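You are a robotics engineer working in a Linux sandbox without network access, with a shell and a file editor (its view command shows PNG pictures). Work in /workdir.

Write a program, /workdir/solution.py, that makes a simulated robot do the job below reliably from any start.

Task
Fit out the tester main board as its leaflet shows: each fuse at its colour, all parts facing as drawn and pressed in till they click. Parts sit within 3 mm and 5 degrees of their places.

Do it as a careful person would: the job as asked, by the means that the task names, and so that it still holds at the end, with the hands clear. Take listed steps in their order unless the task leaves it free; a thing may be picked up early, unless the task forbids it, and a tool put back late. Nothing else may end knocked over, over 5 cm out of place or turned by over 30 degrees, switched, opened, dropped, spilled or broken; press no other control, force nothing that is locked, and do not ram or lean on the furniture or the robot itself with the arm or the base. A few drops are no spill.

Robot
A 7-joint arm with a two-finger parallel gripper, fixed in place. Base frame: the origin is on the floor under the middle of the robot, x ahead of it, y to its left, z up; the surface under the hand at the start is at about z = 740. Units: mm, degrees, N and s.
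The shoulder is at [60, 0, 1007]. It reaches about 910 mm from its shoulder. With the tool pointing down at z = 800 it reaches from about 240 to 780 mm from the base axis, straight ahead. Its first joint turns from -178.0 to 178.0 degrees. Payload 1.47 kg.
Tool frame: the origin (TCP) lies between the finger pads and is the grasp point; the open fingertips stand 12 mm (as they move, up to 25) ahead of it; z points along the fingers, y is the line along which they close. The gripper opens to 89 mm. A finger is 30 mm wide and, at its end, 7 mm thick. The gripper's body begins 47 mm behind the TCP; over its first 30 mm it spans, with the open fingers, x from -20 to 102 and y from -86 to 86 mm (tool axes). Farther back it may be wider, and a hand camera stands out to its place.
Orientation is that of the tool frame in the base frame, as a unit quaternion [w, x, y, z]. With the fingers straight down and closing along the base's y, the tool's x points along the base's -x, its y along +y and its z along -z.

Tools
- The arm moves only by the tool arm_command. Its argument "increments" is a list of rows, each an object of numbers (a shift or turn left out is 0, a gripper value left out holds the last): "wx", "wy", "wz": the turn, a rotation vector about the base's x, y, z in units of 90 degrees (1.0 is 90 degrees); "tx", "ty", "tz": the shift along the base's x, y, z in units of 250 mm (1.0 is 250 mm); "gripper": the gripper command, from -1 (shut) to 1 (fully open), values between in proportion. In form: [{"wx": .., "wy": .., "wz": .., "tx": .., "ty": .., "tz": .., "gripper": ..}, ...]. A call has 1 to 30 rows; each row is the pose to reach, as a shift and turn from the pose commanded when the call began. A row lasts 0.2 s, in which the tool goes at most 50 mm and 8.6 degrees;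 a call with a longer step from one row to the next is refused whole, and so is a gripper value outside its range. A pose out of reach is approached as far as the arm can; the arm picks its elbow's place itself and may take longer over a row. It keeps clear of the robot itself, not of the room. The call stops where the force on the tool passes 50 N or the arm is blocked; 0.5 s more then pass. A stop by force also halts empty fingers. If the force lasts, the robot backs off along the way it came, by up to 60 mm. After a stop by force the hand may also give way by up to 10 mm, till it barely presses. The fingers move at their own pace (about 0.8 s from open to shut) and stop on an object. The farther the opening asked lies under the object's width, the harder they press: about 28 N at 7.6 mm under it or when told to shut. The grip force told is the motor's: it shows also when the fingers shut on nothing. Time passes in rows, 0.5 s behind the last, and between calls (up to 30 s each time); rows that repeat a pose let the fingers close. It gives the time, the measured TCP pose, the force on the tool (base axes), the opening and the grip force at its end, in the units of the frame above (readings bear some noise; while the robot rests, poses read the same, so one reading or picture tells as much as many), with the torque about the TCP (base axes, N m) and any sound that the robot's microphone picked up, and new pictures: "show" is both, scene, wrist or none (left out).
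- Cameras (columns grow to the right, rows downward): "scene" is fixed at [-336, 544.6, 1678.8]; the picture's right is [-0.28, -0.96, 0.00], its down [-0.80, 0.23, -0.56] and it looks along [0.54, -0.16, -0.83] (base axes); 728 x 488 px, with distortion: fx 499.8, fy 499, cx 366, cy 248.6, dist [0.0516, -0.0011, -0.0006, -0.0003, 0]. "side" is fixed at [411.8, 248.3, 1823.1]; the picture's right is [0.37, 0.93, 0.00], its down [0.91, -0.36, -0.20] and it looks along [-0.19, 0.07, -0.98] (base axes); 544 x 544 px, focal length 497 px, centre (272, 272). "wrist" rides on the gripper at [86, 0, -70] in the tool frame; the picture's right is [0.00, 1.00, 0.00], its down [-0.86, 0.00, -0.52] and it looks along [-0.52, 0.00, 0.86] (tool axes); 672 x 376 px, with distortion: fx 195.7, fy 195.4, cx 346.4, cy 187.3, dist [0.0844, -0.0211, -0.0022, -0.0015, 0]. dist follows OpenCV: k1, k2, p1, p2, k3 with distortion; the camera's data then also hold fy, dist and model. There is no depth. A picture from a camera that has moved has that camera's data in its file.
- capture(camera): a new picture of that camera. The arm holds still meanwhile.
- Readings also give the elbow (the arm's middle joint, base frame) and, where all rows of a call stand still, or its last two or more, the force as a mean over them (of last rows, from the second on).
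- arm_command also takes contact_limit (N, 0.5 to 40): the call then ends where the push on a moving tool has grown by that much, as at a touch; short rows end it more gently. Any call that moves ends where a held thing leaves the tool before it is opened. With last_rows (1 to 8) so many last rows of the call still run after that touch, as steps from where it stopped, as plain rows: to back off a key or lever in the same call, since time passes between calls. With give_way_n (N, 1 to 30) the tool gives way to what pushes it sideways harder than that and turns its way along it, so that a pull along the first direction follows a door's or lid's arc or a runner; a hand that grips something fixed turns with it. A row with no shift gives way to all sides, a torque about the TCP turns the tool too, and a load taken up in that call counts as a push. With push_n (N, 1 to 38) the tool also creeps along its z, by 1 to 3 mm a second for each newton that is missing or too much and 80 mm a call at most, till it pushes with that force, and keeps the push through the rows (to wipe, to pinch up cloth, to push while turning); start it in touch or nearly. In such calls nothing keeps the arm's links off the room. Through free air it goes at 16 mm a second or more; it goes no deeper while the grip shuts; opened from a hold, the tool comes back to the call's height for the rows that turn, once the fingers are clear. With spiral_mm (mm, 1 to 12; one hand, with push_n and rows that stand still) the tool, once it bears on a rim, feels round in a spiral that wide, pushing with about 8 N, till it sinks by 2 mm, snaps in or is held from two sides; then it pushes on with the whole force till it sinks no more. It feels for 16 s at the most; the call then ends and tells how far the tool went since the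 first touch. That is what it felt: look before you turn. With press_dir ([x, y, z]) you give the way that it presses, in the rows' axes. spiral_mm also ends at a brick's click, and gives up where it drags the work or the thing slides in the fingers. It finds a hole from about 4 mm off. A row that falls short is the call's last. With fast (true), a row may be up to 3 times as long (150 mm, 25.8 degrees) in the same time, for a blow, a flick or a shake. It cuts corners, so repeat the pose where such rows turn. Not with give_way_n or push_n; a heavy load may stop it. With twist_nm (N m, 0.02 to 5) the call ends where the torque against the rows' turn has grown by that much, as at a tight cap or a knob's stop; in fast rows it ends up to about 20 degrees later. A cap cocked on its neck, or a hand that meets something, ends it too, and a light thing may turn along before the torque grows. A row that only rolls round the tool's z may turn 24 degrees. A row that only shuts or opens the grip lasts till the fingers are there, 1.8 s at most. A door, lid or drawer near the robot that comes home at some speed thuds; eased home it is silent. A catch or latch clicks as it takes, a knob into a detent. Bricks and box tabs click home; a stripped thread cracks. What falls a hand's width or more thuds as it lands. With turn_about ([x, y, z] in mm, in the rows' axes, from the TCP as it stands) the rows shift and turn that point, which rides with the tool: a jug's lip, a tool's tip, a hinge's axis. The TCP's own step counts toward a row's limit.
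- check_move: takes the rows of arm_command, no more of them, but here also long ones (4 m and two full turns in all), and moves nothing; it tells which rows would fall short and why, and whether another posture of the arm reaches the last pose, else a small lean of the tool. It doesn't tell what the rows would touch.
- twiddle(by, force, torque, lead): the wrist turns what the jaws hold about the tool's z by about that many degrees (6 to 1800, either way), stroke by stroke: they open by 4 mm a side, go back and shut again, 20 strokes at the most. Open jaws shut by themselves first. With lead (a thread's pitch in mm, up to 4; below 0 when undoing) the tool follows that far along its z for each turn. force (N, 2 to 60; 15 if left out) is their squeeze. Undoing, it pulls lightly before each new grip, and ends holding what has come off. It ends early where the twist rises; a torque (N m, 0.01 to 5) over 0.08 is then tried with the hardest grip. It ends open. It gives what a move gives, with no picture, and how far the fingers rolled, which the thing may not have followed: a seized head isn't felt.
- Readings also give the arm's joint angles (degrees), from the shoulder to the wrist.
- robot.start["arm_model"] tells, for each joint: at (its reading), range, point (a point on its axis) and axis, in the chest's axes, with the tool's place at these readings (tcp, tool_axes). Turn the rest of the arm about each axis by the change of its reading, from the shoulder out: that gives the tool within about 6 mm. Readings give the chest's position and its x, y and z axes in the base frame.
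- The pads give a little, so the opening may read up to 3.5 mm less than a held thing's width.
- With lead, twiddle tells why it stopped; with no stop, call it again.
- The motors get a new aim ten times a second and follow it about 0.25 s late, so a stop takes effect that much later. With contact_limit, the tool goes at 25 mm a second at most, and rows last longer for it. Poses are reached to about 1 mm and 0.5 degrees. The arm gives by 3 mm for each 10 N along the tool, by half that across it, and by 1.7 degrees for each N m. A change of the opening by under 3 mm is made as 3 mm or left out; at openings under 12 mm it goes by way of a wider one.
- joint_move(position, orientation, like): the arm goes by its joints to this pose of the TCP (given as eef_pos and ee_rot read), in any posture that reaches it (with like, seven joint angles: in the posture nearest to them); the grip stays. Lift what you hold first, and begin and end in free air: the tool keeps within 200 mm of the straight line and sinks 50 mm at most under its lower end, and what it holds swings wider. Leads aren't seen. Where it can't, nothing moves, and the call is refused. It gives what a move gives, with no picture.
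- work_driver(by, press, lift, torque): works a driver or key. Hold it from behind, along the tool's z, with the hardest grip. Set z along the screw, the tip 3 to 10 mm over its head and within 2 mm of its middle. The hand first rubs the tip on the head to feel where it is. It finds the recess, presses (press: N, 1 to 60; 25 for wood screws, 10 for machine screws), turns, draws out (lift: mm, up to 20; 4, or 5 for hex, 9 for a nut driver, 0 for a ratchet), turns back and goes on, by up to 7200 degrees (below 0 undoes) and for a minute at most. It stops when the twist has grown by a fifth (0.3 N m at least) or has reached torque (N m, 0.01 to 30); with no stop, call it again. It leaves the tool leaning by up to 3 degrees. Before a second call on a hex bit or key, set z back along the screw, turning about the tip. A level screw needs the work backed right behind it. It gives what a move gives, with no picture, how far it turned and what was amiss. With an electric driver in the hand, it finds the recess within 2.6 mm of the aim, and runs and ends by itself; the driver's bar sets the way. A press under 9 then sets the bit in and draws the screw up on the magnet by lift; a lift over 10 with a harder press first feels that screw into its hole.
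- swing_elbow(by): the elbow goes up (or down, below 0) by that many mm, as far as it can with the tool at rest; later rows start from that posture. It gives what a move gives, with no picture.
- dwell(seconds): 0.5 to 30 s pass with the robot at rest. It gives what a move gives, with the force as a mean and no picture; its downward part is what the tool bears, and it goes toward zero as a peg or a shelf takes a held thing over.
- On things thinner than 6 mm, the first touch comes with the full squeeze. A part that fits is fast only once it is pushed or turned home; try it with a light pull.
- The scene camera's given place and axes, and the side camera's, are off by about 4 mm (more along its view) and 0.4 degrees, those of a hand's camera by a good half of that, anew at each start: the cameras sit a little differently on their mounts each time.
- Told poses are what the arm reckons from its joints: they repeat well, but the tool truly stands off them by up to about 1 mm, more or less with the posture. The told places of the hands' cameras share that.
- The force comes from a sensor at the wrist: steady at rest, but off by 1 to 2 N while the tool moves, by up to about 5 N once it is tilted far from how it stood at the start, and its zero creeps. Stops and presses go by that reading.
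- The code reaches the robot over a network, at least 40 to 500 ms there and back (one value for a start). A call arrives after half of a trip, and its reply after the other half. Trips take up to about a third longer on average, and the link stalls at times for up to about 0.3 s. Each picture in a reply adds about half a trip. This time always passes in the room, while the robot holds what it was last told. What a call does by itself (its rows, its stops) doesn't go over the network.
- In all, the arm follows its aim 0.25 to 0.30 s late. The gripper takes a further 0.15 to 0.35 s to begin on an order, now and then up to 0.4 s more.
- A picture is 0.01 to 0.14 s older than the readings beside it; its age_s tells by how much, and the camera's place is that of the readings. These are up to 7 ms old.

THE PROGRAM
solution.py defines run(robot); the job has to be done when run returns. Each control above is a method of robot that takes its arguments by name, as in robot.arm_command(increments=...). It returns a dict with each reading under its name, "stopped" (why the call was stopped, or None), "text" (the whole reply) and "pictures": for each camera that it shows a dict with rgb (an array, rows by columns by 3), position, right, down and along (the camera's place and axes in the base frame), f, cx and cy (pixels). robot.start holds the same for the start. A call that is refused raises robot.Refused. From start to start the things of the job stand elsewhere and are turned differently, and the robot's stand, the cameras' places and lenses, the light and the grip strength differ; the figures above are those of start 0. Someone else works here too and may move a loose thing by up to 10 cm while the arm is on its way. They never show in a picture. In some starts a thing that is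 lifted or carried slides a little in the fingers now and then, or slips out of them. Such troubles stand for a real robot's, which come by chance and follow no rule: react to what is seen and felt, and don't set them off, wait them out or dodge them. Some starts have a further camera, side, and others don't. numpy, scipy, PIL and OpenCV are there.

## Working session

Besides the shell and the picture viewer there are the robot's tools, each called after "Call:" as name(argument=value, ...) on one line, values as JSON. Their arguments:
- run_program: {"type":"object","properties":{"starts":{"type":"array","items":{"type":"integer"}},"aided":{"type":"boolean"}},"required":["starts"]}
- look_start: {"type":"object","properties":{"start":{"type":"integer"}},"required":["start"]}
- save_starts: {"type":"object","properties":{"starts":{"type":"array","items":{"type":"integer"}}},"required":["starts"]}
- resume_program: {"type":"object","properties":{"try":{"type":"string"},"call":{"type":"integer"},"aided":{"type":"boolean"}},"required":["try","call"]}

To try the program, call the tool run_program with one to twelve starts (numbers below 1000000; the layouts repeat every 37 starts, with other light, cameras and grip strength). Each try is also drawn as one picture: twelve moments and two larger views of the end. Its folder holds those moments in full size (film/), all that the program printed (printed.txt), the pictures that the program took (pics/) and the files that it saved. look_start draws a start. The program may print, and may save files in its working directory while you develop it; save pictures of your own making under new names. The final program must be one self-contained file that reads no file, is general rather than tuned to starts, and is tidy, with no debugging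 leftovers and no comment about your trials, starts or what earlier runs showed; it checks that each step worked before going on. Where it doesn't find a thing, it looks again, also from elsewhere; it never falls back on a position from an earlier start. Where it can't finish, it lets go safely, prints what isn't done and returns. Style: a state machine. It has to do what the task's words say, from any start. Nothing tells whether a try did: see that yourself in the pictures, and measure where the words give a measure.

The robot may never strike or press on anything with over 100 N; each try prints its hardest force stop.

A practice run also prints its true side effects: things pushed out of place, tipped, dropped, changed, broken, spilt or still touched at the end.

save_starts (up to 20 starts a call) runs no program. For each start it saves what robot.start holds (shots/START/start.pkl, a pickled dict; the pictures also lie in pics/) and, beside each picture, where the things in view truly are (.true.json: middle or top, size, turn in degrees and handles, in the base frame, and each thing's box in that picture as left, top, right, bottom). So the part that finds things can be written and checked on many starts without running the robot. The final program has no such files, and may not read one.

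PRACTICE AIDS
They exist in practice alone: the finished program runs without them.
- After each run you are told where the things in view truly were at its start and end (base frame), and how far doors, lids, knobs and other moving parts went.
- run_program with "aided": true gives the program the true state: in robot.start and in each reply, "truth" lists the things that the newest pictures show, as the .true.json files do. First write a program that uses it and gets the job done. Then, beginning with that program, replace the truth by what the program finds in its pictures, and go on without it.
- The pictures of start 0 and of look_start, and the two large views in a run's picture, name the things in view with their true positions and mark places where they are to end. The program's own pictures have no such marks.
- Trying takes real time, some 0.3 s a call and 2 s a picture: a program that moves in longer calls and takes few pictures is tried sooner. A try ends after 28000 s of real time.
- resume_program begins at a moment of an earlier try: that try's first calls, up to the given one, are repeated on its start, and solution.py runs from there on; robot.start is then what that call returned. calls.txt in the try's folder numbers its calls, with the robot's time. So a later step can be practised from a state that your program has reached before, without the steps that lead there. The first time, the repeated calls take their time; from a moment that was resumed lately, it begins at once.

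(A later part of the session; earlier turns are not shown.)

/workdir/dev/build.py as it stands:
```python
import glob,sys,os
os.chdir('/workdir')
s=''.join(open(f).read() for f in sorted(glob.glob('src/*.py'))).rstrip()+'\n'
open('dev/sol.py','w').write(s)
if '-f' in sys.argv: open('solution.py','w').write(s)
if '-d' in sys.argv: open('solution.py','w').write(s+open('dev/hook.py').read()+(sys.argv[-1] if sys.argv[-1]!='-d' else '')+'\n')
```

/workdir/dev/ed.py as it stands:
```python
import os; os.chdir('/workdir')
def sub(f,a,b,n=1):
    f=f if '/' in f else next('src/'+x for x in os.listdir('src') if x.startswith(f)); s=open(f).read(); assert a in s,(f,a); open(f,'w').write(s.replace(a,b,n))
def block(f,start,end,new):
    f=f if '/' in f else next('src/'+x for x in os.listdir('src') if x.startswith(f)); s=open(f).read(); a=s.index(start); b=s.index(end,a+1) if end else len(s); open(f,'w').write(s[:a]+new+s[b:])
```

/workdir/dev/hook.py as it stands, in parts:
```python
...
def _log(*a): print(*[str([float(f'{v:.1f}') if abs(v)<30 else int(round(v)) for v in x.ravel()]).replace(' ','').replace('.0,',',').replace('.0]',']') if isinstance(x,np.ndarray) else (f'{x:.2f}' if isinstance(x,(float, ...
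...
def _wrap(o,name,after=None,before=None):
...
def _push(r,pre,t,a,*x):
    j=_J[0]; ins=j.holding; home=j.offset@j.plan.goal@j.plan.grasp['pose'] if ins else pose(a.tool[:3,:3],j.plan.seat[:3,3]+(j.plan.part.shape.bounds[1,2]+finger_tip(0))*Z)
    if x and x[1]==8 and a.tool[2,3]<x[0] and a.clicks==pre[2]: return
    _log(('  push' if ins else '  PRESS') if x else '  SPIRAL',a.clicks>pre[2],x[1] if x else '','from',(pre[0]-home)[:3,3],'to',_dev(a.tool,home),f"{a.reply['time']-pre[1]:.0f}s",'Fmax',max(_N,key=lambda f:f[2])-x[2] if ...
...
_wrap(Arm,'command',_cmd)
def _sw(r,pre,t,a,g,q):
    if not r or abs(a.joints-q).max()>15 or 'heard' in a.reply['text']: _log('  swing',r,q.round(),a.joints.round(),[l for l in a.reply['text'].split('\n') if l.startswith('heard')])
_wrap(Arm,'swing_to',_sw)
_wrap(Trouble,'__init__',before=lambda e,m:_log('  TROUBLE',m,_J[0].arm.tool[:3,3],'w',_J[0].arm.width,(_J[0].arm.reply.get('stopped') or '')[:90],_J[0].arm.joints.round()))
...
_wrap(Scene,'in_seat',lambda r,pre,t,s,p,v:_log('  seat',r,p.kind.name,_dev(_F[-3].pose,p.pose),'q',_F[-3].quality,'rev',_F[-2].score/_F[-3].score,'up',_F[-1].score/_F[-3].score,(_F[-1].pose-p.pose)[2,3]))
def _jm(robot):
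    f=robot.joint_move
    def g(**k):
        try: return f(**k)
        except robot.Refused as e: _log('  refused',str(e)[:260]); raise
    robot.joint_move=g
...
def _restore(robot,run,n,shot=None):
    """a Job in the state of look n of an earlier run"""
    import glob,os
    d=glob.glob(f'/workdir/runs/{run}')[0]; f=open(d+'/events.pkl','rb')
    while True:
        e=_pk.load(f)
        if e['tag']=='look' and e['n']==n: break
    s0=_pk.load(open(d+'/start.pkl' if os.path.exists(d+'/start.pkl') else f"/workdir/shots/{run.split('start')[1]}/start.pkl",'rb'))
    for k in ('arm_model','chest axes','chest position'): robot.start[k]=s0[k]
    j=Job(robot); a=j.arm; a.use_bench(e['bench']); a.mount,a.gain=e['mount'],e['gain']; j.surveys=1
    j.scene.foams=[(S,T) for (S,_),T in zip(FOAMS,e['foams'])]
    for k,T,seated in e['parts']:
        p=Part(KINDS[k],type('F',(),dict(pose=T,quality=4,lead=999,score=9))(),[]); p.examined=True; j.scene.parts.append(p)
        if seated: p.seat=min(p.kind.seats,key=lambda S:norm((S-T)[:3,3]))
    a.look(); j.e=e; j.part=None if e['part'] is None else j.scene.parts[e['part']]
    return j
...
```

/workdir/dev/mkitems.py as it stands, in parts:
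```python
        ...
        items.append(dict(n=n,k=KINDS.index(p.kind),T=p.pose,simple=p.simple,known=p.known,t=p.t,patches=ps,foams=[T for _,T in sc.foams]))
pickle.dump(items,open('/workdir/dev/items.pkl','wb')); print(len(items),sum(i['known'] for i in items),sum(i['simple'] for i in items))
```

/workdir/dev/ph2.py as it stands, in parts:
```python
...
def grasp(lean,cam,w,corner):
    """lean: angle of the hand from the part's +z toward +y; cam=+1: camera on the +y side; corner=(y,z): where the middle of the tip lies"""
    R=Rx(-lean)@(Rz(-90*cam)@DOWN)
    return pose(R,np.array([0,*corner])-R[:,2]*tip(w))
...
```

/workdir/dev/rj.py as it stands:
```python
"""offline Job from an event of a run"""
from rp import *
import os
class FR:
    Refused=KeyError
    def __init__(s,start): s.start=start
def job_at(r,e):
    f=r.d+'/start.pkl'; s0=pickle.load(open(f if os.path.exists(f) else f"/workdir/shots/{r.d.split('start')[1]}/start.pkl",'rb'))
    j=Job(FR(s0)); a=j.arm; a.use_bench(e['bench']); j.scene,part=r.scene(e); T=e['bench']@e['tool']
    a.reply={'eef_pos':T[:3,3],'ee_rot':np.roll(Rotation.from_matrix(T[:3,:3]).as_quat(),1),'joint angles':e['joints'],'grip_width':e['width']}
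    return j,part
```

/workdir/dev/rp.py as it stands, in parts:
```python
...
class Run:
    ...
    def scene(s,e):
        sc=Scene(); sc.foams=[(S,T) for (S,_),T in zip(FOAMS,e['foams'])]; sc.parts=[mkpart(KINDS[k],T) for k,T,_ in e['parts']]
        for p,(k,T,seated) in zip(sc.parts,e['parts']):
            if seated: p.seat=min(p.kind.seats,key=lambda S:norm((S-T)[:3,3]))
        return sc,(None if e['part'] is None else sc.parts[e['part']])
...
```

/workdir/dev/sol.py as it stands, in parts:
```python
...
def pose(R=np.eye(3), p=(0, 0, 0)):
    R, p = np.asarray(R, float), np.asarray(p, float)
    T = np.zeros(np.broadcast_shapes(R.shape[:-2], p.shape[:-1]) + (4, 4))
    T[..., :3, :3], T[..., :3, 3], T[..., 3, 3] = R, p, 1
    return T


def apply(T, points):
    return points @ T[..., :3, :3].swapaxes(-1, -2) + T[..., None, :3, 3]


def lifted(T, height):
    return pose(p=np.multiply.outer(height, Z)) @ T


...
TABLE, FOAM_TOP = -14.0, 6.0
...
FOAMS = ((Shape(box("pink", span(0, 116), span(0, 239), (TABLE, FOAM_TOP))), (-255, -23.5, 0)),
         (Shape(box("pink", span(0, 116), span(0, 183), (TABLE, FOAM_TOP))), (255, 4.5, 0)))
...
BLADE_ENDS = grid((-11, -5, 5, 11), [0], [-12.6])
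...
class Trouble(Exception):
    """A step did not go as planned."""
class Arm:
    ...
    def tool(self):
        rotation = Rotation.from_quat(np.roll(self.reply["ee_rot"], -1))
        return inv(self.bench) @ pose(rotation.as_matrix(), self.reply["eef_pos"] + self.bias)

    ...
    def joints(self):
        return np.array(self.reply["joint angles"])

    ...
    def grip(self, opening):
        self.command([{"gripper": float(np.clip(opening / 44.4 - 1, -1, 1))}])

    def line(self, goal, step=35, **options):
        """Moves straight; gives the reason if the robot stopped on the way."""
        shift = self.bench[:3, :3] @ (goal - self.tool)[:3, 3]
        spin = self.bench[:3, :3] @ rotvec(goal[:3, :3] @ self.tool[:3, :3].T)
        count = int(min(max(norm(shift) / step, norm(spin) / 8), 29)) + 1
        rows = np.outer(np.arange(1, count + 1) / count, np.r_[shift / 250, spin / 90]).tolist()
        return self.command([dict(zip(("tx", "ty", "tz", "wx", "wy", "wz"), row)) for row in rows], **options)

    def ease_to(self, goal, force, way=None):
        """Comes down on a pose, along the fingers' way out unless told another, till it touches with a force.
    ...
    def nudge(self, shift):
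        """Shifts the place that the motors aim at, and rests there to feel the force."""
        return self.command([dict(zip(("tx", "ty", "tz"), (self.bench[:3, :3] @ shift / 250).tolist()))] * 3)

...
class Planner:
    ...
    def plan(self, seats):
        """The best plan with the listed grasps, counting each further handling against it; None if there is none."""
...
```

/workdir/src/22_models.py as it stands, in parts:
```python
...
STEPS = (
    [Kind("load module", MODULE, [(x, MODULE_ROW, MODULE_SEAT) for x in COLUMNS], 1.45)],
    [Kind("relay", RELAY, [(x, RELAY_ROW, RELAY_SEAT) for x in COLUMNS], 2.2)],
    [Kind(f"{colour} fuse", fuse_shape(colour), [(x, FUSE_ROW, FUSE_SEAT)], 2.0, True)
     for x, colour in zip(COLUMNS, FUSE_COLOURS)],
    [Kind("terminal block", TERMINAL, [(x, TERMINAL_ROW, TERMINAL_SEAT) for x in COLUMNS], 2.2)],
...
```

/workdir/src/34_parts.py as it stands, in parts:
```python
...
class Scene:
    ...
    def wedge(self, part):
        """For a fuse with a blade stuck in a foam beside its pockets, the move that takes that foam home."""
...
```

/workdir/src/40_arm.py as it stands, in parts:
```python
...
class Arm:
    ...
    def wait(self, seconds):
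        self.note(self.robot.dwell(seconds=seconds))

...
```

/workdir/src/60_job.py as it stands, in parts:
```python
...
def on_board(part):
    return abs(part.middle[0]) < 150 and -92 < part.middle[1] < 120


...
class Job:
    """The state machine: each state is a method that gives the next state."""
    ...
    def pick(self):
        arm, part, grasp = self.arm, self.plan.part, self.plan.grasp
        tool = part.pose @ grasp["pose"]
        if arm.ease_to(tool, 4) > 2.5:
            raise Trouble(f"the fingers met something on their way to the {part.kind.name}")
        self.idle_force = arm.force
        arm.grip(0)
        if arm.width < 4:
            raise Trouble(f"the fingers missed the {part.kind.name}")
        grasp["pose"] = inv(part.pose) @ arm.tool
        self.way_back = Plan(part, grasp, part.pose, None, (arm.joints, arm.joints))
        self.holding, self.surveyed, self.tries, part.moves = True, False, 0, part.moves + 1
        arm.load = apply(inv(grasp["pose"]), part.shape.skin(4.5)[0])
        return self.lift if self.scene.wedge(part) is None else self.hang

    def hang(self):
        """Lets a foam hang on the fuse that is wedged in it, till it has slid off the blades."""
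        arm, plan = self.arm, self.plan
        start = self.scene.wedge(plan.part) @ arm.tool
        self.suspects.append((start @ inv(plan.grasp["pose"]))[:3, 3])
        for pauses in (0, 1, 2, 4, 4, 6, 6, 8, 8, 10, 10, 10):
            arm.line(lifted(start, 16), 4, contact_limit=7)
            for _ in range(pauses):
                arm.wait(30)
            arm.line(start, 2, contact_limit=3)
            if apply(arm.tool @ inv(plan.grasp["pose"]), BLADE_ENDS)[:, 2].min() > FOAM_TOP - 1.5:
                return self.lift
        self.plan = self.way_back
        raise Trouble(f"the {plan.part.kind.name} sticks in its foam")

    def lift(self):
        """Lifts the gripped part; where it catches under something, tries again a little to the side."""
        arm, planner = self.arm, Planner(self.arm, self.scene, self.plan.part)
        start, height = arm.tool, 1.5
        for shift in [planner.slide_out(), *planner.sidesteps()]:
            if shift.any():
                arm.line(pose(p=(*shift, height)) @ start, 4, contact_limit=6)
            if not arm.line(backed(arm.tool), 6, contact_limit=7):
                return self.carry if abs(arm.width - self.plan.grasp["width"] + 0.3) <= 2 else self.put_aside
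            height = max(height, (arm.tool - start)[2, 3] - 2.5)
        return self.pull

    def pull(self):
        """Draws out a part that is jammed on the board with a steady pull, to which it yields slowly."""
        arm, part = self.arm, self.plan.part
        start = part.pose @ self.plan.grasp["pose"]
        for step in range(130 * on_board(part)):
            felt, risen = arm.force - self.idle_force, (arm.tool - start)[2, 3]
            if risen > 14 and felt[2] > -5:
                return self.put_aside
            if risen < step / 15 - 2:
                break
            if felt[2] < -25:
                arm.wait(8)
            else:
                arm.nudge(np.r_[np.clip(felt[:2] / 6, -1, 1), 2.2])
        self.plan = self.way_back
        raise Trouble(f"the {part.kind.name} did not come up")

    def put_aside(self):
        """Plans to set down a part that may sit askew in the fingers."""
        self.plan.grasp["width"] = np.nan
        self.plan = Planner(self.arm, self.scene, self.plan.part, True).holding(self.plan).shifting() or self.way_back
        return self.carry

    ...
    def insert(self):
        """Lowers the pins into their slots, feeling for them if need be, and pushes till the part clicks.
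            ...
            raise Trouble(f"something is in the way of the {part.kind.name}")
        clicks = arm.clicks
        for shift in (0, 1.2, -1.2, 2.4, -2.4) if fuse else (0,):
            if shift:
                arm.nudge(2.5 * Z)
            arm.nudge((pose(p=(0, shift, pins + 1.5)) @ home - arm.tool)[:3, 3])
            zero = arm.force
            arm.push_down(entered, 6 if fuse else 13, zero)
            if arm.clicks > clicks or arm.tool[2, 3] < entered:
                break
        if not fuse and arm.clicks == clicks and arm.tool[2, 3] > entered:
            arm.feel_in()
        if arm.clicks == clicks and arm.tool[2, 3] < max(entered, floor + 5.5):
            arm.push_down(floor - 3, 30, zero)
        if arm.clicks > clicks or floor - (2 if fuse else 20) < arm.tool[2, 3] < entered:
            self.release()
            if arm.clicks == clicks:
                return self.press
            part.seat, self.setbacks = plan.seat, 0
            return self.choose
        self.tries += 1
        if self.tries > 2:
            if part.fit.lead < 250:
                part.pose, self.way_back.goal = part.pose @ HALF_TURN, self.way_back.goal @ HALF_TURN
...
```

```bash
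cd /workdir; cat > /tmp/e2.py <<'E'
import sys; sys.path.insert(0,'/workdir/dev')
from ed import *
block('60','    def hang(self','    def lift(self','''    def hang(self):
        """Lets a foam hang on the fuse that is wedged in it; it slides off slowly, and the blades then touch its top."""
        arm, part, touches = self.arm, self.plan.part, 0
        depth = FOAM_TOP - apply(part.pose, BLADE_ENDS)[:, 2].min()
        on_top = pose(p=3 * part.pose[:3, 1] + depth * Z) @ self.scene.wedge(part) @ arm.tool
        self.suspects.append(on_top[:3, 3])
        arm.line(lifted(arm.tool, depth + 4), 4, contact_limit=7)
        for turn in range(45):
            arm.line(lifted(on_top, 4), 4)
            for _ in range(min(turn, 4)):
                arm.wait(30)
            touches += bool(arm.line(lifted(on_top, -4), 2, contact_limit=3))
            if touches > 2 + turn / 3:
                return self.lift
        part.moves += 5
        self.give_up()

''')
sub('60','''        return self.pull

''','''        return self.pull if on_board(planner.part) else self.give_up()

''')
block('60','    def pull(self','    def put_aside','''    def pull(self):
        """Draws out a part that is jammed on the board with a steady pull, to which it yields slowly."""
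        arm, start = self.arm, self.plan.part.pose @ self.plan.grasp["pose"]
        for step in range(130):
            felt, risen = arm.force - self.idle_force, (arm.tool - start)[2, 3]
            if risen > 14 and felt[2] > -6:
                return self.put_aside
            if risen < step / 15 - 2:
                break
            if felt[2] < -25:
                arm.wait(8)
            else:
                arm.nudge(np.r_[np.clip(felt[:2] / 6, -1, 1), 2.2])
        self.give_up()

    def give_up(self):
        """Has a part that does not come up let go of where it is."""
        self.plan = self.way_back
        raise Trouble(f"the {self.plan.part.kind.name} does not come up")

''')
sub('60','''        self.idle_force = arm.force
        arm.grip(0)''','''        arm.grip(0)''')
sub('60','''        tool = part.pose @ grasp["pose"]
        if arm.ease_to(tool, 4) > 2.5:''','''        self.idle_force = arm.force
        if arm.ease_to(part.pose @ grasp["pose"], 4) > 2.5:''')
sub('60','arm.tool[2, 3] < max(entered, floor + 5.5):','arm.tool[2, 3] < entered:')
sub('60','''        if arm.clicks > clicks or floor - (2 if fuse else 20) < arm.tool[2, 3] < entered:
''','''        stands = -2 < arm.tool[2, 3] - floor < 7 if fuse else arm.tool[2, 3] < entered
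        if arm.clicks > clicks or stands:
''')
sub('60','for turn in range(45)','for cycle in range(45)'); sub('60','min(turn, 4)','min(cycle, 4)'); sub('60','2 + turn / 3','2 + cycle / 3')
# hook
H='/workdir/dev/hook.py'
sub(H,"if x and x[1]==8 and","if x and x[1] in (6,13) and")
sub(H,"def _jm(robot):","""def _wt(r,pre,t,a,s):
    _W.append(1)
    if len(_W)%4==1: _log('  wait',a.reply['time'],a.tool[:3,3],'F',a.force-_J[0].idle_force,'w',a.width)
_W=[]; _wrap(Arm,'wait',_wt)
for _m in ('hang','pull','put_aside'): _wrap(Job,_m,lambda r,pre,t,j,m=_m:_log(' ',m.upper(),'done',j.arm.reply['time']-pre),lambda j,m=_m:(_log(' ',m.upper()),j.arm.reply['time'])[1])
def _jm(robot):""")
sub(H,"j.scene.foams=[(S,T) for (S,_),T in zip(FOAMS,e['foams'])]","j.scene.foams=[(S,T) for (S,_),T in zip(FOAMS,e['foams'])]; j.scene.foam_homes=list(e['foams'])")
sub(H,"def _sw(r,pre,t,a,g,q):\n","def _sw(r,pre,t,a,g,q):\n    if r and a.reply['time']-pre[0]>3.5+abs(a.joints-pre[1]).max()/40: _log('  detour?',a.reply['time']-pre[0],pre[1].round(),a.joints.round())\n")
sub(H,"_wrap(Arm,'swing_to',_sw)","_wrap(Arm,'swing_to',_sw,lambda a,g,q:(a.reply['time'],a.joints))")
E
python3 /tmp/e2.py; grep -n "foams" dev/rj.py; sed -n '/def pick/,/def carry/p' src/60_job.py; python3 dev/build.py -d; python3 -m pyflakes dev/sol.py 2>&1 | head
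```

```text
    def pick(self):
        arm, part, grasp = self.arm, self.plan.part, self.plan.grasp
        self.idle_force = arm.force
        if arm.ease_to(part.pose @ grasp["pose"], 4) > 2.5:
            raise Trouble(f"the fingers met something on their way to the {part.kind.name}")
        arm.grip(0)
        if arm.width < 4:
            raise Trouble(f"the fingers missed the {part.kind.name}")
        grasp["pose"] = inv(part.pose) @ arm.tool
        self.way_back = Plan(part, grasp, part.pose, None, (arm.joints, arm.joints))
        self.holding, self.surveyed, self.tries, part.moves = True, False, 0, part.moves + 1
        arm.load = apply(inv(grasp["pose"]), part.shape.skin(4.5)[0])
        return self.lift if self.scene.wedge(part) is None else self.hang

    def hang(self):
        """Lets a foam hang on the fuse that is wedged in it; it slides off slowly, and the blades then touch its top."""
        arm, part, touches = self.arm, self.plan.part, 0
        depth = FOAM_TOP - apply(part.pose, BLADE_ENDS)[:, 2].min()
        on_top = pose(p=3 * part.pose[:3, 1] + depth * Z) @ self.scene.wedge(part) @ arm.tool
        self.suspects.append(on_top[:3, 3])
        arm.line(lifted(arm.tool, depth + 4), 4, contact_limit=7)
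        for cycle in range(45):
            arm.line(lifted(on_top, 4), 4)
            for _ in range(min(cycle, 4)):
                arm.wait(30)
            touches += bool(arm.line(lifted(on_top, -4), 2, contact_limit=3))
            if touches > 2 + cycle / 3:
                return self.lift
        part.moves += 5
        self.give_up()

    def lift(self):
        """Lifts the gripped part; where it catches under something, tries again a little to the side."""
        arm, planner = self.arm, Planner(self.arm, self.scene, self.plan.part)
        start, height = arm.tool, 1.5
        for shift in [planner.slide_out(), *planner.sidesteps()]:
            if shift.any():
                arm.line(pose(p=(*shift, height)) @ start, 4, contact_limit=6)
            if not arm.line(backed(arm.tool), 6, contact_limit=7):
                return self.carry if abs(arm.width - self.plan.grasp["width"] + 0.3) <= 2 else self.put_aside
            height = max(height, (arm.tool - start)[2, 3] - 2.5)
        return self.pull if on_board(planner.part) else self.give_up()

    def pull(self):
        """Draws out a part that is jammed on the board with a steady pull, to which it yields slowly."""
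        arm, start = self.arm, self.plan.part.pose @ self.plan.grasp["pose"]
        for step in range(130):
            felt, risen = arm.force - self.idle_force, (arm.tool - start)[2, 3]
            if risen > 14 and felt[2] > -6:
                return self.put_aside
            if risen < step / 15 - 2:
                break
            if felt[2] < -25:
                arm.wait(8)
            else:
                arm.nudge(np.r_[np.clip(felt[:2] / 6, -1, 1), 2.2])
        self.give_up()

    def give_up(self):
        """Has a part that does not come up let go of where it is."""
        self.plan = self.way_back
        raise Trouble(f"the {self.plan.part.kind.name} does not come up")

    def put_aside(self):
        """Plans to set down a part that may sit askew in the fingers."""
        self.plan.grasp["width"] = np.nan
        self.plan = Planner(self.arm, self.scene, self.plan.part, True).holding(self.plan).shifting() or self.way_back
        return self.carry

    def carry(self):
python3.13: No module named pyflakes
```

```bash
cd /workdir; cat > /tmp/t10.py <<'E'
_ch=Job.choose
def _choose(j):
    if not hasattr(j,'_o'): j._o=1; j.steps=[STEPS[4],STEPS[2]]
    if sum(p.seat is not None for p in j.scene.parts)>=3: return j.finish
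    return _ch(j)
Job.choose=_choose
E
python3 dev/build.py -d "$(cat /tmp/t10.py)"
```

```text
(no output)
```

Call:
run_program(starts=[39,41])

```text
start 39: the program ran to its end; ended at 807 s after 498 calls; force stops 0; side effects: none; picture: runs/039_start39/film.png
truly, at the start (base frame, mm): load module middle [278.0, 296.0, 756.0], turned 51.0 degrees; load module middle [474.0, 362.0, 768.0], turned 29.0 degrees; load module middle [721.0, 257.0, 754.0], turned -79.0 degrees; load module middle [407.0, 284.0, 768.0], turned -167.0 degrees; blue relay middle [238.0, 365.0, 754.0], turned -47.0 degrees; blue relay middle [262.0, 539.0, 751.0], turned 88.0 degrees; blue relay middle [205.0, 361.0, 751.0], turned -35.0 degrees; blue relay middle [20.0, 554.0, 751.0], turned -64.0 degrees; green blade fuse middle [128.0, 401.0, 744.0], turned 64.0 degrees; red blade fuse middle [151.0, 585.0, 765.0], turned -45.0 degrees; yellow blade fuse middle [229.0, 498.0, 744.0], turned -65.0 degrees; orange blade fuse middle [140.0, 647.0, 744.0], turned -78.0 degrees; green terminal block middle [269.0, 255.0, 747.0], turned -23.0 degrees; green terminal block middle [637.0, 121.0, 747.0], turned 54.0 degrees; green terminal block middle [361.0, 237.0, 747.0], turned -103.0 degrees; green terminal block middle [442.0, 89.0, 747.0], turned 66.0 degrees
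truly, at the end (base frame, mm): load module middle [278.0, 296.0, 756.0], turned 51.0 degrees; load module middle [399.0, 188.0, 754.0], turned 45.0 degrees; load module middle [721.0, 257.0, 754.0], turned -79.0 degrees; load module middle [509.0, 71.0, 754.0], turned 105.0 degrees; blue relay middle [238.0, 365.0, 754.0], turned -47.0 degrees; blue relay middle [262.0, 539.0, 751.0], turned 88.0 degrees; blue relay middle [205.0, 361.0, 751.0], turned -35.0 degrees; blue relay middle [20.0, 554.0, 751.0], turned -64.0 degrees; green blade fuse middle [274.0, 455.0, 773.0], turned 135.0 degrees; red blade fuse middle [313.0, 415.0, 774.0], turned -45.0 degrees; yellow blade fuse middle [229.0, 498.0, 744.0], turned -65.0 degrees; orange blade fuse middle [392.0, 336.0, 773.0], turned -45.0 degrees; green terminal block middle [269.0, 255.0, 747.0], turned -23.0 degrees; green terminal block middle [637.0, 121.0, 747.0], turned 54.0 degrees; green terminal block middle [361.0, 237.0, 747.0], turned -103.0 degrees; green terminal block middle [442.0, 89.0, 747.0], turned 66.0 degrees
pick: the fingers missed the controller
Not fitted: 4 load module, 4 relay, 1 yellow fuse, 4 terminal block, 1 controller

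start 41: the program ran to its end; ended at 890 s after 611 calls; force stops 0; side effects: none; picture: runs/039_start41/film.png
truly, at the start (base frame, mm): load module middle [606.0, 351.0, 754.0], turned 141.0 degrees; load module middle [624.0, 298.0, 754.0], turned -102.0 degrees; load module middle [369.0, 297.0, 754.0], turned 70.0 degrees; load module middle [262.0, 313.0, 754.0], turned 177.0 degrees; blue relay middle [83.0, 486.0, 751.0], turned 178.0 degrees; blue relay middle [302.0, 503.0, 775.0], turned -158.0 degrees; blue relay middle [193.0, 784.0, 751.0], turned -152.0 degrees; blue relay middle [101.0, 767.0, 751.0], turned -88.0 degrees; green blade fuse middle [99.0, 584.0, 765.0], turned -45.0 degrees; red blade fuse middle [70.0, 744.0, 744.0], turned -45.0 degrees; yellow blade fuse middle [228.0, 614.0, 744.0], turned -122.0 degrees; orange blade fuse middle [54.0, 629.0, 765.0], turned -45.0 degrees; green terminal block middle [231.0, 374.0, 749.0], turned 104.0 degrees; green terminal block middle [198.0, 337.0, 747.0], turned -31.0 degrees; green terminal block middle [167.0, 411.0, 747.0], turned -119.0 degrees; green terminal block middle [436.0, 347.0, 747.0], turned 55.0 degrees
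truly, at the end (base frame, mm): load module middle [606.0, 351.0, 754.0], turned 141.0 degrees; load module middle [624.0, 298.0, 754.0], turned -102.0 degrees; load module middle [369.0, 297.0, 754.0], turned 70.0 degrees; load module middle [262.0, 313.0, 754.0], turned 177.0 degrees; blue relay middle [83.0, 486.0, 751.0], turned 178.0 degrees; blue relay middle [322.0, 259.0, 761.0], turned -106.0 degrees; blue relay middle [193.0, 784.0, 751.0], turned -152.0 degrees; blue relay middle [101.0, 767.0, 751.0], turned -89.0 degrees; green blade fuse middle [203.0, 525.0, 773.0], turned -45.0 degrees; red blade fuse middle [242.0, 486.0, 773.0], turned 135.0 degrees; yellow blade fuse middle [228.0, 614.0, 744.0], turned -122.0 degrees; orange blade fuse middle [322.0, 407.0, 774.0], turned -45.0 degrees; green terminal block middle [231.0, 374.0, 749.0], turned 104.0 degrees; green terminal block middle [198.0, 337.0, 747.0], turned -31.0 degrees; green terminal block middle [167.0, 411.0, 747.0], turned -119.0 degrees; green terminal block middle [436.0, 347.0, 747.0], turned 55.0 degrees
carry: the part slipped out of the fingers
Not fitted: 4 load module, 4 relay, 1 yellow fuse, 4 terminal block, 1 controller
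```

```bash
cd /workdir; cut -c1-175 runs/039_start39/log.txt; echo; cut -c1-175 runs/039_start41/log.txt
```

```text
  swing True [53,0,-2,145,24,11,-33] [28,0,23,145,22,12,-32] []
SURVEY 19 parts 17 cpu23 missing [] mount [0.1,-0.9,-3.4,-0.1,-0.1,-0.1]
[92s] PLAN load module [99,56,13] up[0.0,0.0,1.0] x h15 +14 0>0 s2.9 park[170,-120]up[0,0,1] cpu1 q 3.45 l 1134
  confirm 20 True [0.9,-0.4,-0.1] q [3.4,3.4] a 791
  inhand 21 [0.1,0.3,0.1,0,0,0] c 0.96 e 0.65 a 829 w 29.90 [2.4,1.4,2.1]
[147s] PLAN load module [107,-47,13] up[-0.0,-0.0,1.0] x h15 +14 0>0 s2.9 park[330,-125]up[0,0,1] cpu0 q 3.39 l 1094
  confirm 22 True [-0.8,0.7,0.5] q [3.5,2.7] a 790
  inhand 23 [0.2,0.1,0.1,0,0,0] c 0.76 e 0.57 a 832 w 29.90 [2.1,0.9,2.1,2.3]
  ease left 6.02 [-0.2,0.4,6] F [-0.4,-0.3,0.4] stopped in row 5: the force on the tool chang
[175s] PLAN controller [-244,172,-5] up[0.0,0.0,1.0] SKEW x h8 +4 -30>-30 s-10.9 park[220,-125]up[0,0,1] cpu1 q 3.07 l 1531
  confirm 24 True [0.3,0.1,-0.5] q [2.7,2.7] a 1270
  TROUBLE the fingers missed the controller [-260,149,14.9] w 0.00  [81,57,-4,70,-34,46,-90]
  !! stopped in row 1: the held thing left the tool; the commanded pose is now the measured one [] [-260,149,20.2] w 0.00 F [0.4,1.1,-0.9] [81,56,-4,70,-34,47,-90]
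  EXAMINE [-260,149,0] [25, 26] cpu5 dropped [('controller', [-243.0, 181.0, -5.0], np.float64(-0.1))]
SURVEY 19 parts 16 cpu23 missing ['controller'] mount [0.1,-0.9,-3.4,-0.1,-0.1,-0.1]
[305s] PLAN None cpu0
SURVEY 19 parts 17 cpu32 missing [] mount [0.1,-0.9,-3.4,-0.1,-0.1,-0.1]
[429s] PLAN None cpu1
SURVEY 19 parts 17 cpu29 missing [] mount [0.1,-0.9,-3.4,-0.1,-0.1,-0.1]
[560s] PLAN controller [-245,141,52] up[-0.0,-0.4,0.9] x h7 +14 2>-23 s-1.3 IN 113 cpu0 q 1.82 l 276
  EXAMINE [-245,141,52] [84, 85, 86] cpu6 dropped [('controller', [-246.0, 144.0, 53.0], np.float64(-0.7))]
[603s] PLAN None cpu0
[603s] PLAN red fuse [-287,-15,10] up[0.0,0.0,1.0] x h12 +14 1>0 s3.7 IN -52 cpu1 q 4.28 l 2259
  confirm 87 True [0.2,-0.1,0.4] q [4.2,4.2] a 531
  inhand 88 [-0.1,0.4,-0.1,0,0,0] c 1.23 e 0.60 a 690 w 29.20 [2.8,2.8,3.2]
  push True 30 from [-0.2,0.4,9.1] to [-0.5,0.3,0.4,-0.2,0.3,0.1] 9s Fmax [0.7,-2.7,13.5] 
[655s] PLAN green fuse [-173,-161,-11] up[0.0,1.0,0.1] x h11 +14 -3>-3 s-1.1 park[-159,-123]up[0,1,0] cpu1 q 3.98 l 2854
  confirm 89 True [0.1,0.4,0.3] q [3.2,3.2] a 816
  inhand 90 [0.2,0.9,0.2,0,0,0] c 2.07 e 0.71 a 750 w 29.20 [4.2,4.2,4.2]
[684s] PLAN green fuse [-155,-125,-11] up[0.0,1.0,0.1] x h11 +14 -3>-3 s-2.1 park[-159,-123]up[0,1,0] cpu1
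  confirm 91 True [0.1,0.4,-0.2] q [4,4] a 814
  inhand 92 [-0.1,1,-0.1,0,0,0] c 1.97 e 0.67 a 744 w 29.20 [4,4,3.8]
[709s] PLAN orange fuse [-339,21,-11] up[-0.0,1.0,0.1] x h7 +8 57>-30 s-2.9 IN 60 cpu1 q 4.24 l 3048
  confirm 93 True [-0.1,0.2,-0] q [4.4,4.4] a 801
  inhand 94 [0.7,0.2,0.6,0,0,0] c 0.87 e 0.74 a 817 w 29.20 [2.9,2.9,3,3]
  push True 30 from [-0.2,-0.1,8.9] to [-0.7,0.4,-0.2,0.2,-0.2,0.2] 11s Fmax [0.3,-2.4,15.5] 
[756s] PLAN green fuse [-155,-125,-11] up[0.0,1.0,0.1] x h7 +14 -34>52 s-3.6 IN -108 cpu1
  confirm 95 True [-0,-0.3,-0.7] q [4.3,4.3] a 608
  inhand 96 [-0.3,-0.1,-0.3,0,0,0] c 1.65 e 0.49 a 266 w 29.20 [2,2,1.6,1]
  push True 30 from [0.4,-0,8.7] to [0.4,0.8,0.1,-0,0.1,-0] 11s Fmax [1.5,-3.3,14.2] 
END 806.40 pictures 96 cpu 146.10 troubles 1

  swing True [46,0,1,143,37,17,-58] [29,0,18,143,36,17,-58] []
SURVEY 19 parts 17 cpu19 missing [] mount [0.5,-0.8,0.4,-0.1,-0.2,0.2]
[82s] PLAN relay [-21,34,20] up[-0.0,0.0,1.0] x h18 +14 -8>-8 s3.4 park[160,-125]up[0,0,1] cpu1 q 3.83 l 42
  EXAMINE [-21.4,34,19.9] [20, 21, 22] cpu2 dropped []
    [0.4,-0,0.9,-0,0,-0.4] relay [-21.1,34,20.8] [-0,0,1] q 3.74 l 52
[117s] PLAN relay [-21,34,21] up[-0.0,0.0,1.0] x h18 +14 -8>-8 s3.4 park[160,-125]up[0,0,1] cpu1 q 3.74 l 52
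  confirm 23 True [-0.1,0.3,-0.4] q [3.1,3.1] a 1051
  LIFT 6.70 [0,5,-0,-5,-5,-0,5,0]
  TROUBLE the part slipped out of the fingers [144,-98,151] w 0.00 the held thing left the tool; the commanded pose is now the measured one [52,-5,-2,132,-4,59,-27]
  EXAMINE [144,-98,0] [24, 25, 26] cpu3 dropped []
    [0.1,-0.2,-0,-0,-0,-0.4] load module [171,-63,0] [0,-0,-1] q 2.96 l 165
    new relay [122,-68,20.8] [-0,-0,1] q 4.14 l 121
[157s] PLAN relay [122,-68,21] up[-0.0,-0.0,1.0] x h19 +14 -15>-15 s3.2 park[165,-125]up[0,0,1] cpu1
  confirm 27 True [-0.5,0.1,0.1] q [3.9,3.9] a 1086
  inhand 28 [0.1,0.7,0.1,0,0,0] c 2.43 e 0.59 a 1137 w 28.20 [3.9,3.5,4.1]
[188s] PLAN controller [-184,-34,-5] up[0.0,0.0,-1.0] y h7 +14 -7>-8 s-5.5 park[-355,-125]up[0,0,-1] cpu1 q 3.37 l 82
  EXAMINE [-184,-34,-4.7] [29, 30, 31] cpu3 dropped []
    [-0.4,-0,0.8,-0.3,-1.4,0] controller [-184,-34,-3.9] [-0,-0,-1] q 3.66 l 78
    [0.3,0.4,0.4,-0.2,0,-0.5] green fuse [-223,-52,10.8] [0,-0,1] q 3.63 l 1582
[204s] PLAN controller [-184,-34,-4] up[-0.0,-0.0,-1.0] y h5 +14 51>-29 s-5.3 park[-357,-126]up[-1,0,0] cpu0 q 3.66 l 78
  confirm 32 True [1.2,-0.2,-0.3] q [3.7,4.1] a 1377
  slide [2,0]
  inhand 33 [0.5,0.1,5.3,-0,8.8,0] c 2.63 e 0.73 a 1384 w 54.10 [2.3,2,4.7,3.6]
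  replan controller [-183,-34,-4] up[-0.0,-0.0,-1.0] y h5 +14 42>43 s-6.4 park[-355,-125]up[0,0,-1]
  inhand 34 [0.2,0.1,0.1,0,0,0] c 2.66 e 0.86 a 1384 w 54.10 [5.1,5.1,5.1]
[245s] PLAN controller [-355,-125,-5] up[-0.0,-0.0,-1.0] x h12 +14 -0>-0 s-4.6 park[-355,-125]up[0,0,-1] cpu1
  confirm 35 True [0.6,0.5,-0.2] q [3.4,3.4] a 1124
  inhand 36 [-0.2,-0,-0.2,0,-0,-0] c 2.17 e 0.35 a 996 w 25.90 [2.6,2.6,3.2]
[272s] PLAN controller [-355,-125,-5] up[-0.0,-0.0,-1.0] y h5 +14 52>-29 s-6.2 park[-357,-126]up[-1,0,0] cpu2
  confirm 37 True [-0,0.9,-0.8] q [4.6,4.6] a 1379
  inhand 38 [0.5,0.1,0.5,-0,-0,-0] c 2.28 e 0.59 a 1371 w 54.40 [3.9,3.6,4.3,4]
[305s] PLAN controller [-355,-125,-1] up[-1.0,0.0,-0.2] y h8 +14 -6>-6 s-9.5 park[-357,-125]up[-1,0,0] cpu2
  confirm 39 True [-0.1,-0.6,1] q [3.1,3.1] a 1288
  inhand 40 [0,0.3,0,0,0,0] c 2.10 e 0.52 a 1432 w 54.70 [3.7,3.4,3.9]
[332s] PLAN controller [-355,-125,-1] up[-1.0,0.0,-0.2] y h8 +14 1>1 s-11.0 park[-357,-125]up[-1,0,0] cpu2
  confirm 41 True [-0.5,-0,0.5] q [2.9,3] a 1237
  inhand 42 [-0,-0.1,-0,0,0,0] c 1.89 e 0.48 a 1456 w 54.70 [3.4,3.1,3.4]
[357s] PLAN controller [-355,-125,-1] up[-1.0,0.0,-0.2] y h8 +14 1>1 s-12.5 park[-357,-125]up[-1,0,0] cpu2
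  confirm 43 True [0.2,0.2,-1.3] q [3,3] a 1272
  inhand 44 [0.1,0.3,0.1,0,0,0] c 1.84 e 0.46 a 1457 w 54.70 [3.3,3,3.4]
[382s] PLAN controller [-355,-125,-1] up[-1.0,0.0,-0.2] y h8 +14 -6>-6 s-14.1 park[-357,-125]up[-1,0,0] cpu2
  confirm 45 True [-0,-0,1] q [3.4,3.4] a 1286
  inhand 46 [0.3,0.1,0.3,0,0,0] c 2.15 e 0.50 a 1433 w 54.70 [3.7,3.4,3.8]
[410s] PLAN controller [-355,-125,-1] up[-1.0,0.0,-0.2] y h8 +14 -6>-6 s-15.5 park[-357,-125]up[-1,0,0] cpu2
  confirm 47 True [0.3,-0.5,-1] q [3.3,3.3] a 1263
  inhand 48 [0.7,0.2,0.7,0,0,0] c 2.07 e 0.52 a 1435 w 54.70 [3.6,3.4,3.9]
[436s] PLAN controller [-355,-125,-1] up[-1.0,0.0,-0.2] y h8 +14 -6>-6 s-17.0 park[-357,-125]up[-1,0,0] cpu2
  confirm 49 True [0,0.8,0.8] q [3.3,3.3] a 1263
  inhand 50 [-0.1,0.3,-0.1,0,0,0] c 2.20 e 0.55 a 1430 w 54.70 [3.9,3.6,3.9]
[461s] PLAN controller [-355,-125,-1] up[-1.0,0.0,-0.2] y h8 +14 1>1 s-18.5 park[-357,-125]up[-1,0,0] cpu2
  confirm 51 True [-0.3,0.4,-0.7] q [3,3] a 1237
  inhand 52 [-0,0,-0,0,0,0] c 1.91 e 0.52 a 1455 w 54.70 [3.5,3.2,3.5]
[487s] PLAN controller [-355,-125,-1] up[-1.0,0.0,-0.2] y h8 +14 1>1 s-19.9 park[-357,-125]up[-1,0,0] cpu2
  confirm 53 True [-1,0.5,-0] q [2.9,2.9] a 1237
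  inhand 54 [-0,0.1,-0,0,0,0] c 1.84 e 0.50 a 1456 w 54.70 [3.4,3.1,3.4]
[512s] PLAN controller [-355,-125,-1] up[-1.0,0.0,-0.2] y h7 +14 16>16 s-21.7 park[-357,-125]up[-1,0,0] cpu2
  confirm 55 True [-0.5,-0.4,0.3] q [2.5,2.5] a 1179
  inhand 56 [0.1,0.4,0.1,0,0,0] c 1.47 e 0.44 a 1239 w 54.70 [2.5,2.3,3.1,3]
[538s] PLAN None cpu0
SURVEY 19 parts 17 cpu18 missing [] mount [0.5,-0.8,0.4,-0.1,-0.2,0.2]
[625s] PLAN None cpu0
SURVEY 19 parts 17 cpu34 missing [] mount [0.5,-0.8,0.4,-0.1,-0.2,0.2]
[732s] PLAN None cpu0
[732s] PLAN green fuse [-223,-52,10] up[-0.0,-0.0,1.0] x h12 +14 1>0 s3.7 IN -108 cpu1 q 3.73 l 1801
  confirm 95 True [0.3,0.2,0.4] q [4.2,4.2] a 529
  inhand 96 [-2.3,0.1,5.8,0,1,0] c 1.72 e 0.55 a 688 w 29.10 [1.4,1.4,3.2]
  replan green fuse [-223,-52,10] up[-0.0,-0.0,1.0] x h12 +14 -1>-1 s3.7 IN -108
  inhand 97 [-0,-0,-0,0,0,0] c 1.69 e 0.57 a 688 w 29.10 [3.2,3.2,2.8]
  push True 30 from [-0.5,0,10.1] to [0.2,-1.3,-2,0,0.1,0.1] 11s Fmax [2.1,-4.1,19.1] 
[807s] PLAN orange fuse [-288,-52,10] up[0.0,0.0,1.0] x h12 +14 -0>0 s3.7 IN 60 cpu1 q 3.84 l 1857
  confirm 98 True [0.6,-0.1,0.8] q [4,4] a 523
  inhand 99 [0,0.2,0,0,0,0] c 1.91 e 0.50 a 691 w 29.10 [3.3,3.3,3.5]
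  push True 30 from [0.1,-0.5,9.1] to [-0.3,-0.7,0.1,-0,0.2,0.2] 9s Fmax [-0.2,-2.9,13] 
[844s] PLAN red fuse [-356,40,-11] up[-0.0,-1.0,0.1] x h6 +14 42>-45 s-1.8 IN -52 cpu1 q 3.77 l 2834
  confirm 100 True [-0,-0.3,0.4] q [3.8,3.8] a 822
  inhand 101 [-0.2,0.6,-0.2,0,0,0] c 0.72 e 0.71 a 822 w 29.10 [2.7,2.7,2.7,2.8]
  push True 30 from [-0.2,0.3,9.7] to [-0.8,0.4,-0.2,0.1,0,-0.2] 11s Fmax [1.3,-1.8,16] 
END 890.00 pictures 101 cpu 129.23 troubles 1
```

```bash
cd /workdir; ls -lt dev | head -40; cat dev/rj.py; cat dev/rp.py; ls runs/*/events.pkl | tr '\n' ' '
```

```text
total 123992
-rw-r--r-- 1 agent agent    109118 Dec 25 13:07 sol.py
-rw-r--r-- 1 agent agent      9000 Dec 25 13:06 hook.py
-rw-r--r-- 1 agent agent      1114 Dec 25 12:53 ctl2.py
-rw-r--r-- 1 agent agent      1165 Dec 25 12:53 ctl.py
-rw-r--r-- 1 agent agent       860 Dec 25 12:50 mem.py
-rw-r--r-- 1 agent agent      1317 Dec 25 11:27 lg.py
-rw-r--r-- 1 agent agent       612 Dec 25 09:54 lg2.py
-rw-r--r-- 1 agent agent       721 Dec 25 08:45 d.py
-rw-r--r-- 1 agent agent      1181 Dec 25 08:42 cf.py
-rw-r--r-- 1 agent agent       551 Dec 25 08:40 rj.py
-rw-r--r-- 1 agent agent      1004 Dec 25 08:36 fo2.py
-rw-r--r-- 1 agent agent      2194 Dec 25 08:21 rp.py
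-rw-r--r-- 1 agent agent      1051 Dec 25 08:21 fo.py
-rw-r--r-- 1 agent agent       373 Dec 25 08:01 last.py
-rw-r--r-- 1 agent agent       176 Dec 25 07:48 call.py
-rw-r--r-- 1 agent agent       927 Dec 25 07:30 xp.py
-rw-r--r-- 1 agent agent       470 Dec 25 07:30 c3.py
-rw-r--r-- 1 agent agent       752 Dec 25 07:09 pu.py
-rw-r--r-- 1 agent agent       819 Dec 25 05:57 c2.py
-rw-r--r-- 1 agent agent       735 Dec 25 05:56 c1.py
-rw-r--r-- 1 agent agent       603 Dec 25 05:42 inh.py
-rw-r--r-- 1 agent agent       336 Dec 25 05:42 build.py
-rw-r--r-- 1 agent agent       439 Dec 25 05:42 ed.py
-rw-r--r-- 1 agent agent      1398 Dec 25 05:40 self.py
drwxr-xr-x 2 agent agent      4096 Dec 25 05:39 __pycache__
-rw-r--r-- 1 agent agent      1251 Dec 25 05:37 sur2.py
-rw-r--r-- 1 agent agent       524 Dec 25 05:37 sur.py
-rw-r--r-- 1 agent agent      1322 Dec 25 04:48 cal.py
-rw-r--r-- 1 agent agent      1725 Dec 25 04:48 pl.py
-rw-r--r-- 1 agent agent      1091 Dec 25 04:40 st.py
-rw-r--r-- 1 agent agent       649 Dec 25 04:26 dbg2.py
-rw-r--r-- 1 agent agent 126572962 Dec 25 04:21 items.pkl
-rw-r--r-- 1 agent agent      1354 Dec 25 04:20 mkitems.py
-rw-r--r-- 1 agent agent      2673 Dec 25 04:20 learn.py
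-rw-r--r-- 1 agent agent       814 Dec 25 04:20 tex2.py
-rw-r--r-- 1 agent agent       877 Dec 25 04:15 foam.py
-rw-r--r-- 1 agent agent       867 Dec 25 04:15 dbg.py
-rw-r--r-- 1 agent agent      2460 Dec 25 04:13 det.py
-rw-r--r-- 1 agent agent      1084 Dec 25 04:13 tru.py
"""offline Job from an event of a run"""
from rp import *
import os
class FR:
    Refused=KeyError
    def __init__(s,start): s.start=start
def job_at(r,e):
    f=r.d+'/start.pkl'; s0=pickle.load(open(f if os.path.exists(f) else f"/workdir/shots/{r.d.split('start')[1]}/start.pkl",'rb'))
    j=Job(FR(s0)); a=j.arm; a.use_bench(e['bench']); j.scene,part=r.scene(e); T=e['bench']@e['tool']
    a.reply={'eef_pos':T[:3,3],'ee_rot':np.roll(Rotation.from_matrix(T[:3,:3]).as_quat(),1),'joint angles':e['joints'],'grip_width':e['width']}
    return j,part
from det import *
from PIL import Image
class Run:
    def __init__(s,d):
        s.d=sorted(glob.glob(f'/workdir/runs/{d}*'))[0]; s.E=[]; f=open(s.d+'/events.pkl','rb')
        while True:
            try: s.E.append(pickle.load(f))
            except Exception: break
        s.files=[f for f in sorted(glob.glob(s.d+'/pics/*_wrist.png'),key=lambda f:int(f.split('/')[-1].split('_')[0])) if not f.endswith('/000_wrist.png')]
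        s.looks={e['n']:e for e in s.E if e['tag']=='look'}; s.first=next((e for e in s.E if e['tag']=='survey'),None)
    def view(s,n):
        e=s.looks[n]; f=s.files[n-1]; p=json.load(open(f[:-3]+'json')); p['rgb']=np.array(Image.open(f).convert('RGB'))
        c=e if e['gain'] is not None else s.first
        v=View.of(p,inv(c['bench'])); v.camera=v.camera@c['mount']; v.hide_hand(e['width'] if e['hidden'] else None,inv(LENS@c['mount'])); balance(v,c['gain']); v.n=n; return v
    def scene(s,e):
        sc=Scene(); sc.foams=[(S,T) for (S,_),T in zip(FOAMS,e['foams'])]; sc.parts=[mkpart(KINDS[k],T) for k,T,_ in e['parts']]
        for p,(k,T,seated) in zip(sc.parts,e['parts']):
            if seated: p.seat=min(p.kind.seats,key=lambda S:norm((S-T)[:3,3]))
        return sc,(None if e['part'] is None else sc.parts[e['part']])
    def inhand(s,n):
        e=next(e for e in s.E if e['tag']=='inhand' and e['n']==n); sc,p=s.scene(e); v=s.view(n)
        return e,p,v,sc.bodies(p)+[(finger_shape(round(e['width'])),e['tool'])]
def show(p,k=2): return cv2.resize((255*(p.rgb.clip(0,255)/255)**.75).astype(np.uint8),None,fx=k,fy=k,interpolation=cv2.INTER_CUBIC)
if __name__=='__main__':
    r=Run(sys.argv[2]); ims=[]
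    for n in map(int,sys.argv[3:]):
        if sys.argv[1]=='h':
            e,p,v,b=r.inhand(n); q=v.patch(apply(e['expected'],p.shape.middle[None])[0],32,3).against(b)
            ims+=[show(q,1),overlay(q,p.shape,e['expected'],1),overlay(q,p.shape,e['fit'],1)]
        elif sys.argv[1]=='p':
            e=r.looks[n]; sc,p=r.scene(e); q=r.view(n).patch(p.middle,48,2).against(sc.bodies(p)); ims+=[show(q,1),overlay(q,p.shape,p.pose,1)]
        else: ims.append(show(r.view(n),1))
    sheet(ims,2 if sys.argv[1]=='f' else 6,'/tmp/a.png')
runs/012_start0/events.pkl runs/014_start1/events.pkl runs/014_start10/events.pkl runs/014_start13/events.pkl runs/014_start2/events.pkl runs/015_start3/events.pkl runs/015_start5/events.pkl runs/015_start7/events.pkl runs/015_start8/events.pkl runs/019_start7/events.pkl runs/020_start7/events.pkl runs/021_start7/events.pkl runs/022_start1/events.pkl runs/022_start13/events.pkl runs/022_start20/events.pkl runs/022_start9/events.pkl runs/023_start9/events.pkl runs/024_start9/events.pkl runs/025_start20/events.pkl runs/026_start20/events.pkl runs/027_start20/events.pkl runs/027_start5/events.pkl runs/027_start7/events.pkl runs/028_start37/events.pkl runs/028_start39/events.pkl runs/028_start40/events.pkl runs/028_start41/events.pkl runs/028_start42/events.pkl runs/028_start43/events.pkl runs/028_start45/events.pkl runs/028_start47/events.pkl runs/028_start48/events.pkl runs/028_start49/events.pkl runs/028_start50/events.pkl runs/028_start51/events.pkl runs/029_start48/events.pkl runs/030_start7/events.pkl runs/031_start7/events.pkl runs/032_start51/events.pkl runs/033_start51/events.pkl runs/034_start1/events.pkl runs/035_start9/events.pkl runs/036_start1/events.pkl runs/037_start7/events.pkl runs/038_start7/events.pkl runs/039_start39/events.pkl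 runs/039_start41/events.pkl 
```

```bash
cd /workdir/dev; export OMP_NUM_THREADS=1 OPENBLAS_NUM_THREADS=1; cat pl.py; python3 - <<'E'
from ed import *
sub('/workdir/dev/rp.py',"sc.parts=[mkpart","sc.foam_homes=list(e['foams']); sc.parts=[mkpart")
E
python3 rp.py f 039_start39 24 25 26 84 85 86
```

```text
from det import *
class FakeRobot:
    def __init__(s,n): s.start=pickle.load(open(f'/workdir/shots/{n}/start.pkl','rb'))
def world(n):
    arm=Arm(FakeRobot(n)); arm.use_bench(C[n][0]); sc=Scene(); sc.foams=[(S,T) for (S,_),T in zip(FOAMS,pickle.load(open(f'/tmp/foam{n}.pkl','rb')))]
    sc.parts=[mkpart(KINDS[k],T) for k,T,bad,q in pickle.load(open(f'/tmp/det{n}.pkl','rb'))]; return arm,sc
def desc(p):
    g=p.grasp; a=p.part.pose@g['pose']; b=p.goal@g['pose']; lean=lambda T:f"{np.degrees(np.arccos(-T[2,2]))*np.sign(T[2,0]+1e-6):.0f}"
    return f"{'SKEW ' if np.isnan(g['width']) else ''}{'xyz'[abs(g['pose'][:3,1]).argmax()]} h{g['hold']:.0f} +{g['opening']-g['span']} {lean(a)}>{lean(b)} s{p.score:.1f} "+('IN' if p.seat is not None else f"park{p.goal[:2,3].round().astype(int).tolist()} up{p.goal[2,:3].round().astype(int).tolist()}".replace(' ',''))
if __name__=='__main__':
    for n in map(int,sys.argv[2:]):
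        arm,sc=world(n); t=time.time(); moves=0; job=Job.__new__(Job); job.arm,job.scene=arm,sc
        for step in STEPS:
            for it in range(30):
                due=[p for p in sc.loose() if p.kind in step]
                if not due: break
                plan=job.next_plan(due)
                if not plan: [sc.parts.remove(p) for p in due]; print(n,'STUCK',[(p.kind.name,p.middle.round(),p.pose[2,:3].round(1)) for p in due]); continue
                p=plan.part; p.moves+=1
                if plan.score<float(sys.argv[1]): print(n,p.kind.name[-8:],p.middle.round().astype(int),p.pose[2,:3].round(1),desc(plan))
                p.pose,p.seat=plan.goal,plan.seat; moves+=1; sc.parts.remove(p); sc.parts.insert(0,p)
        print(n,'moves',moves,'time',round(time.time()-t),flush=True)
```

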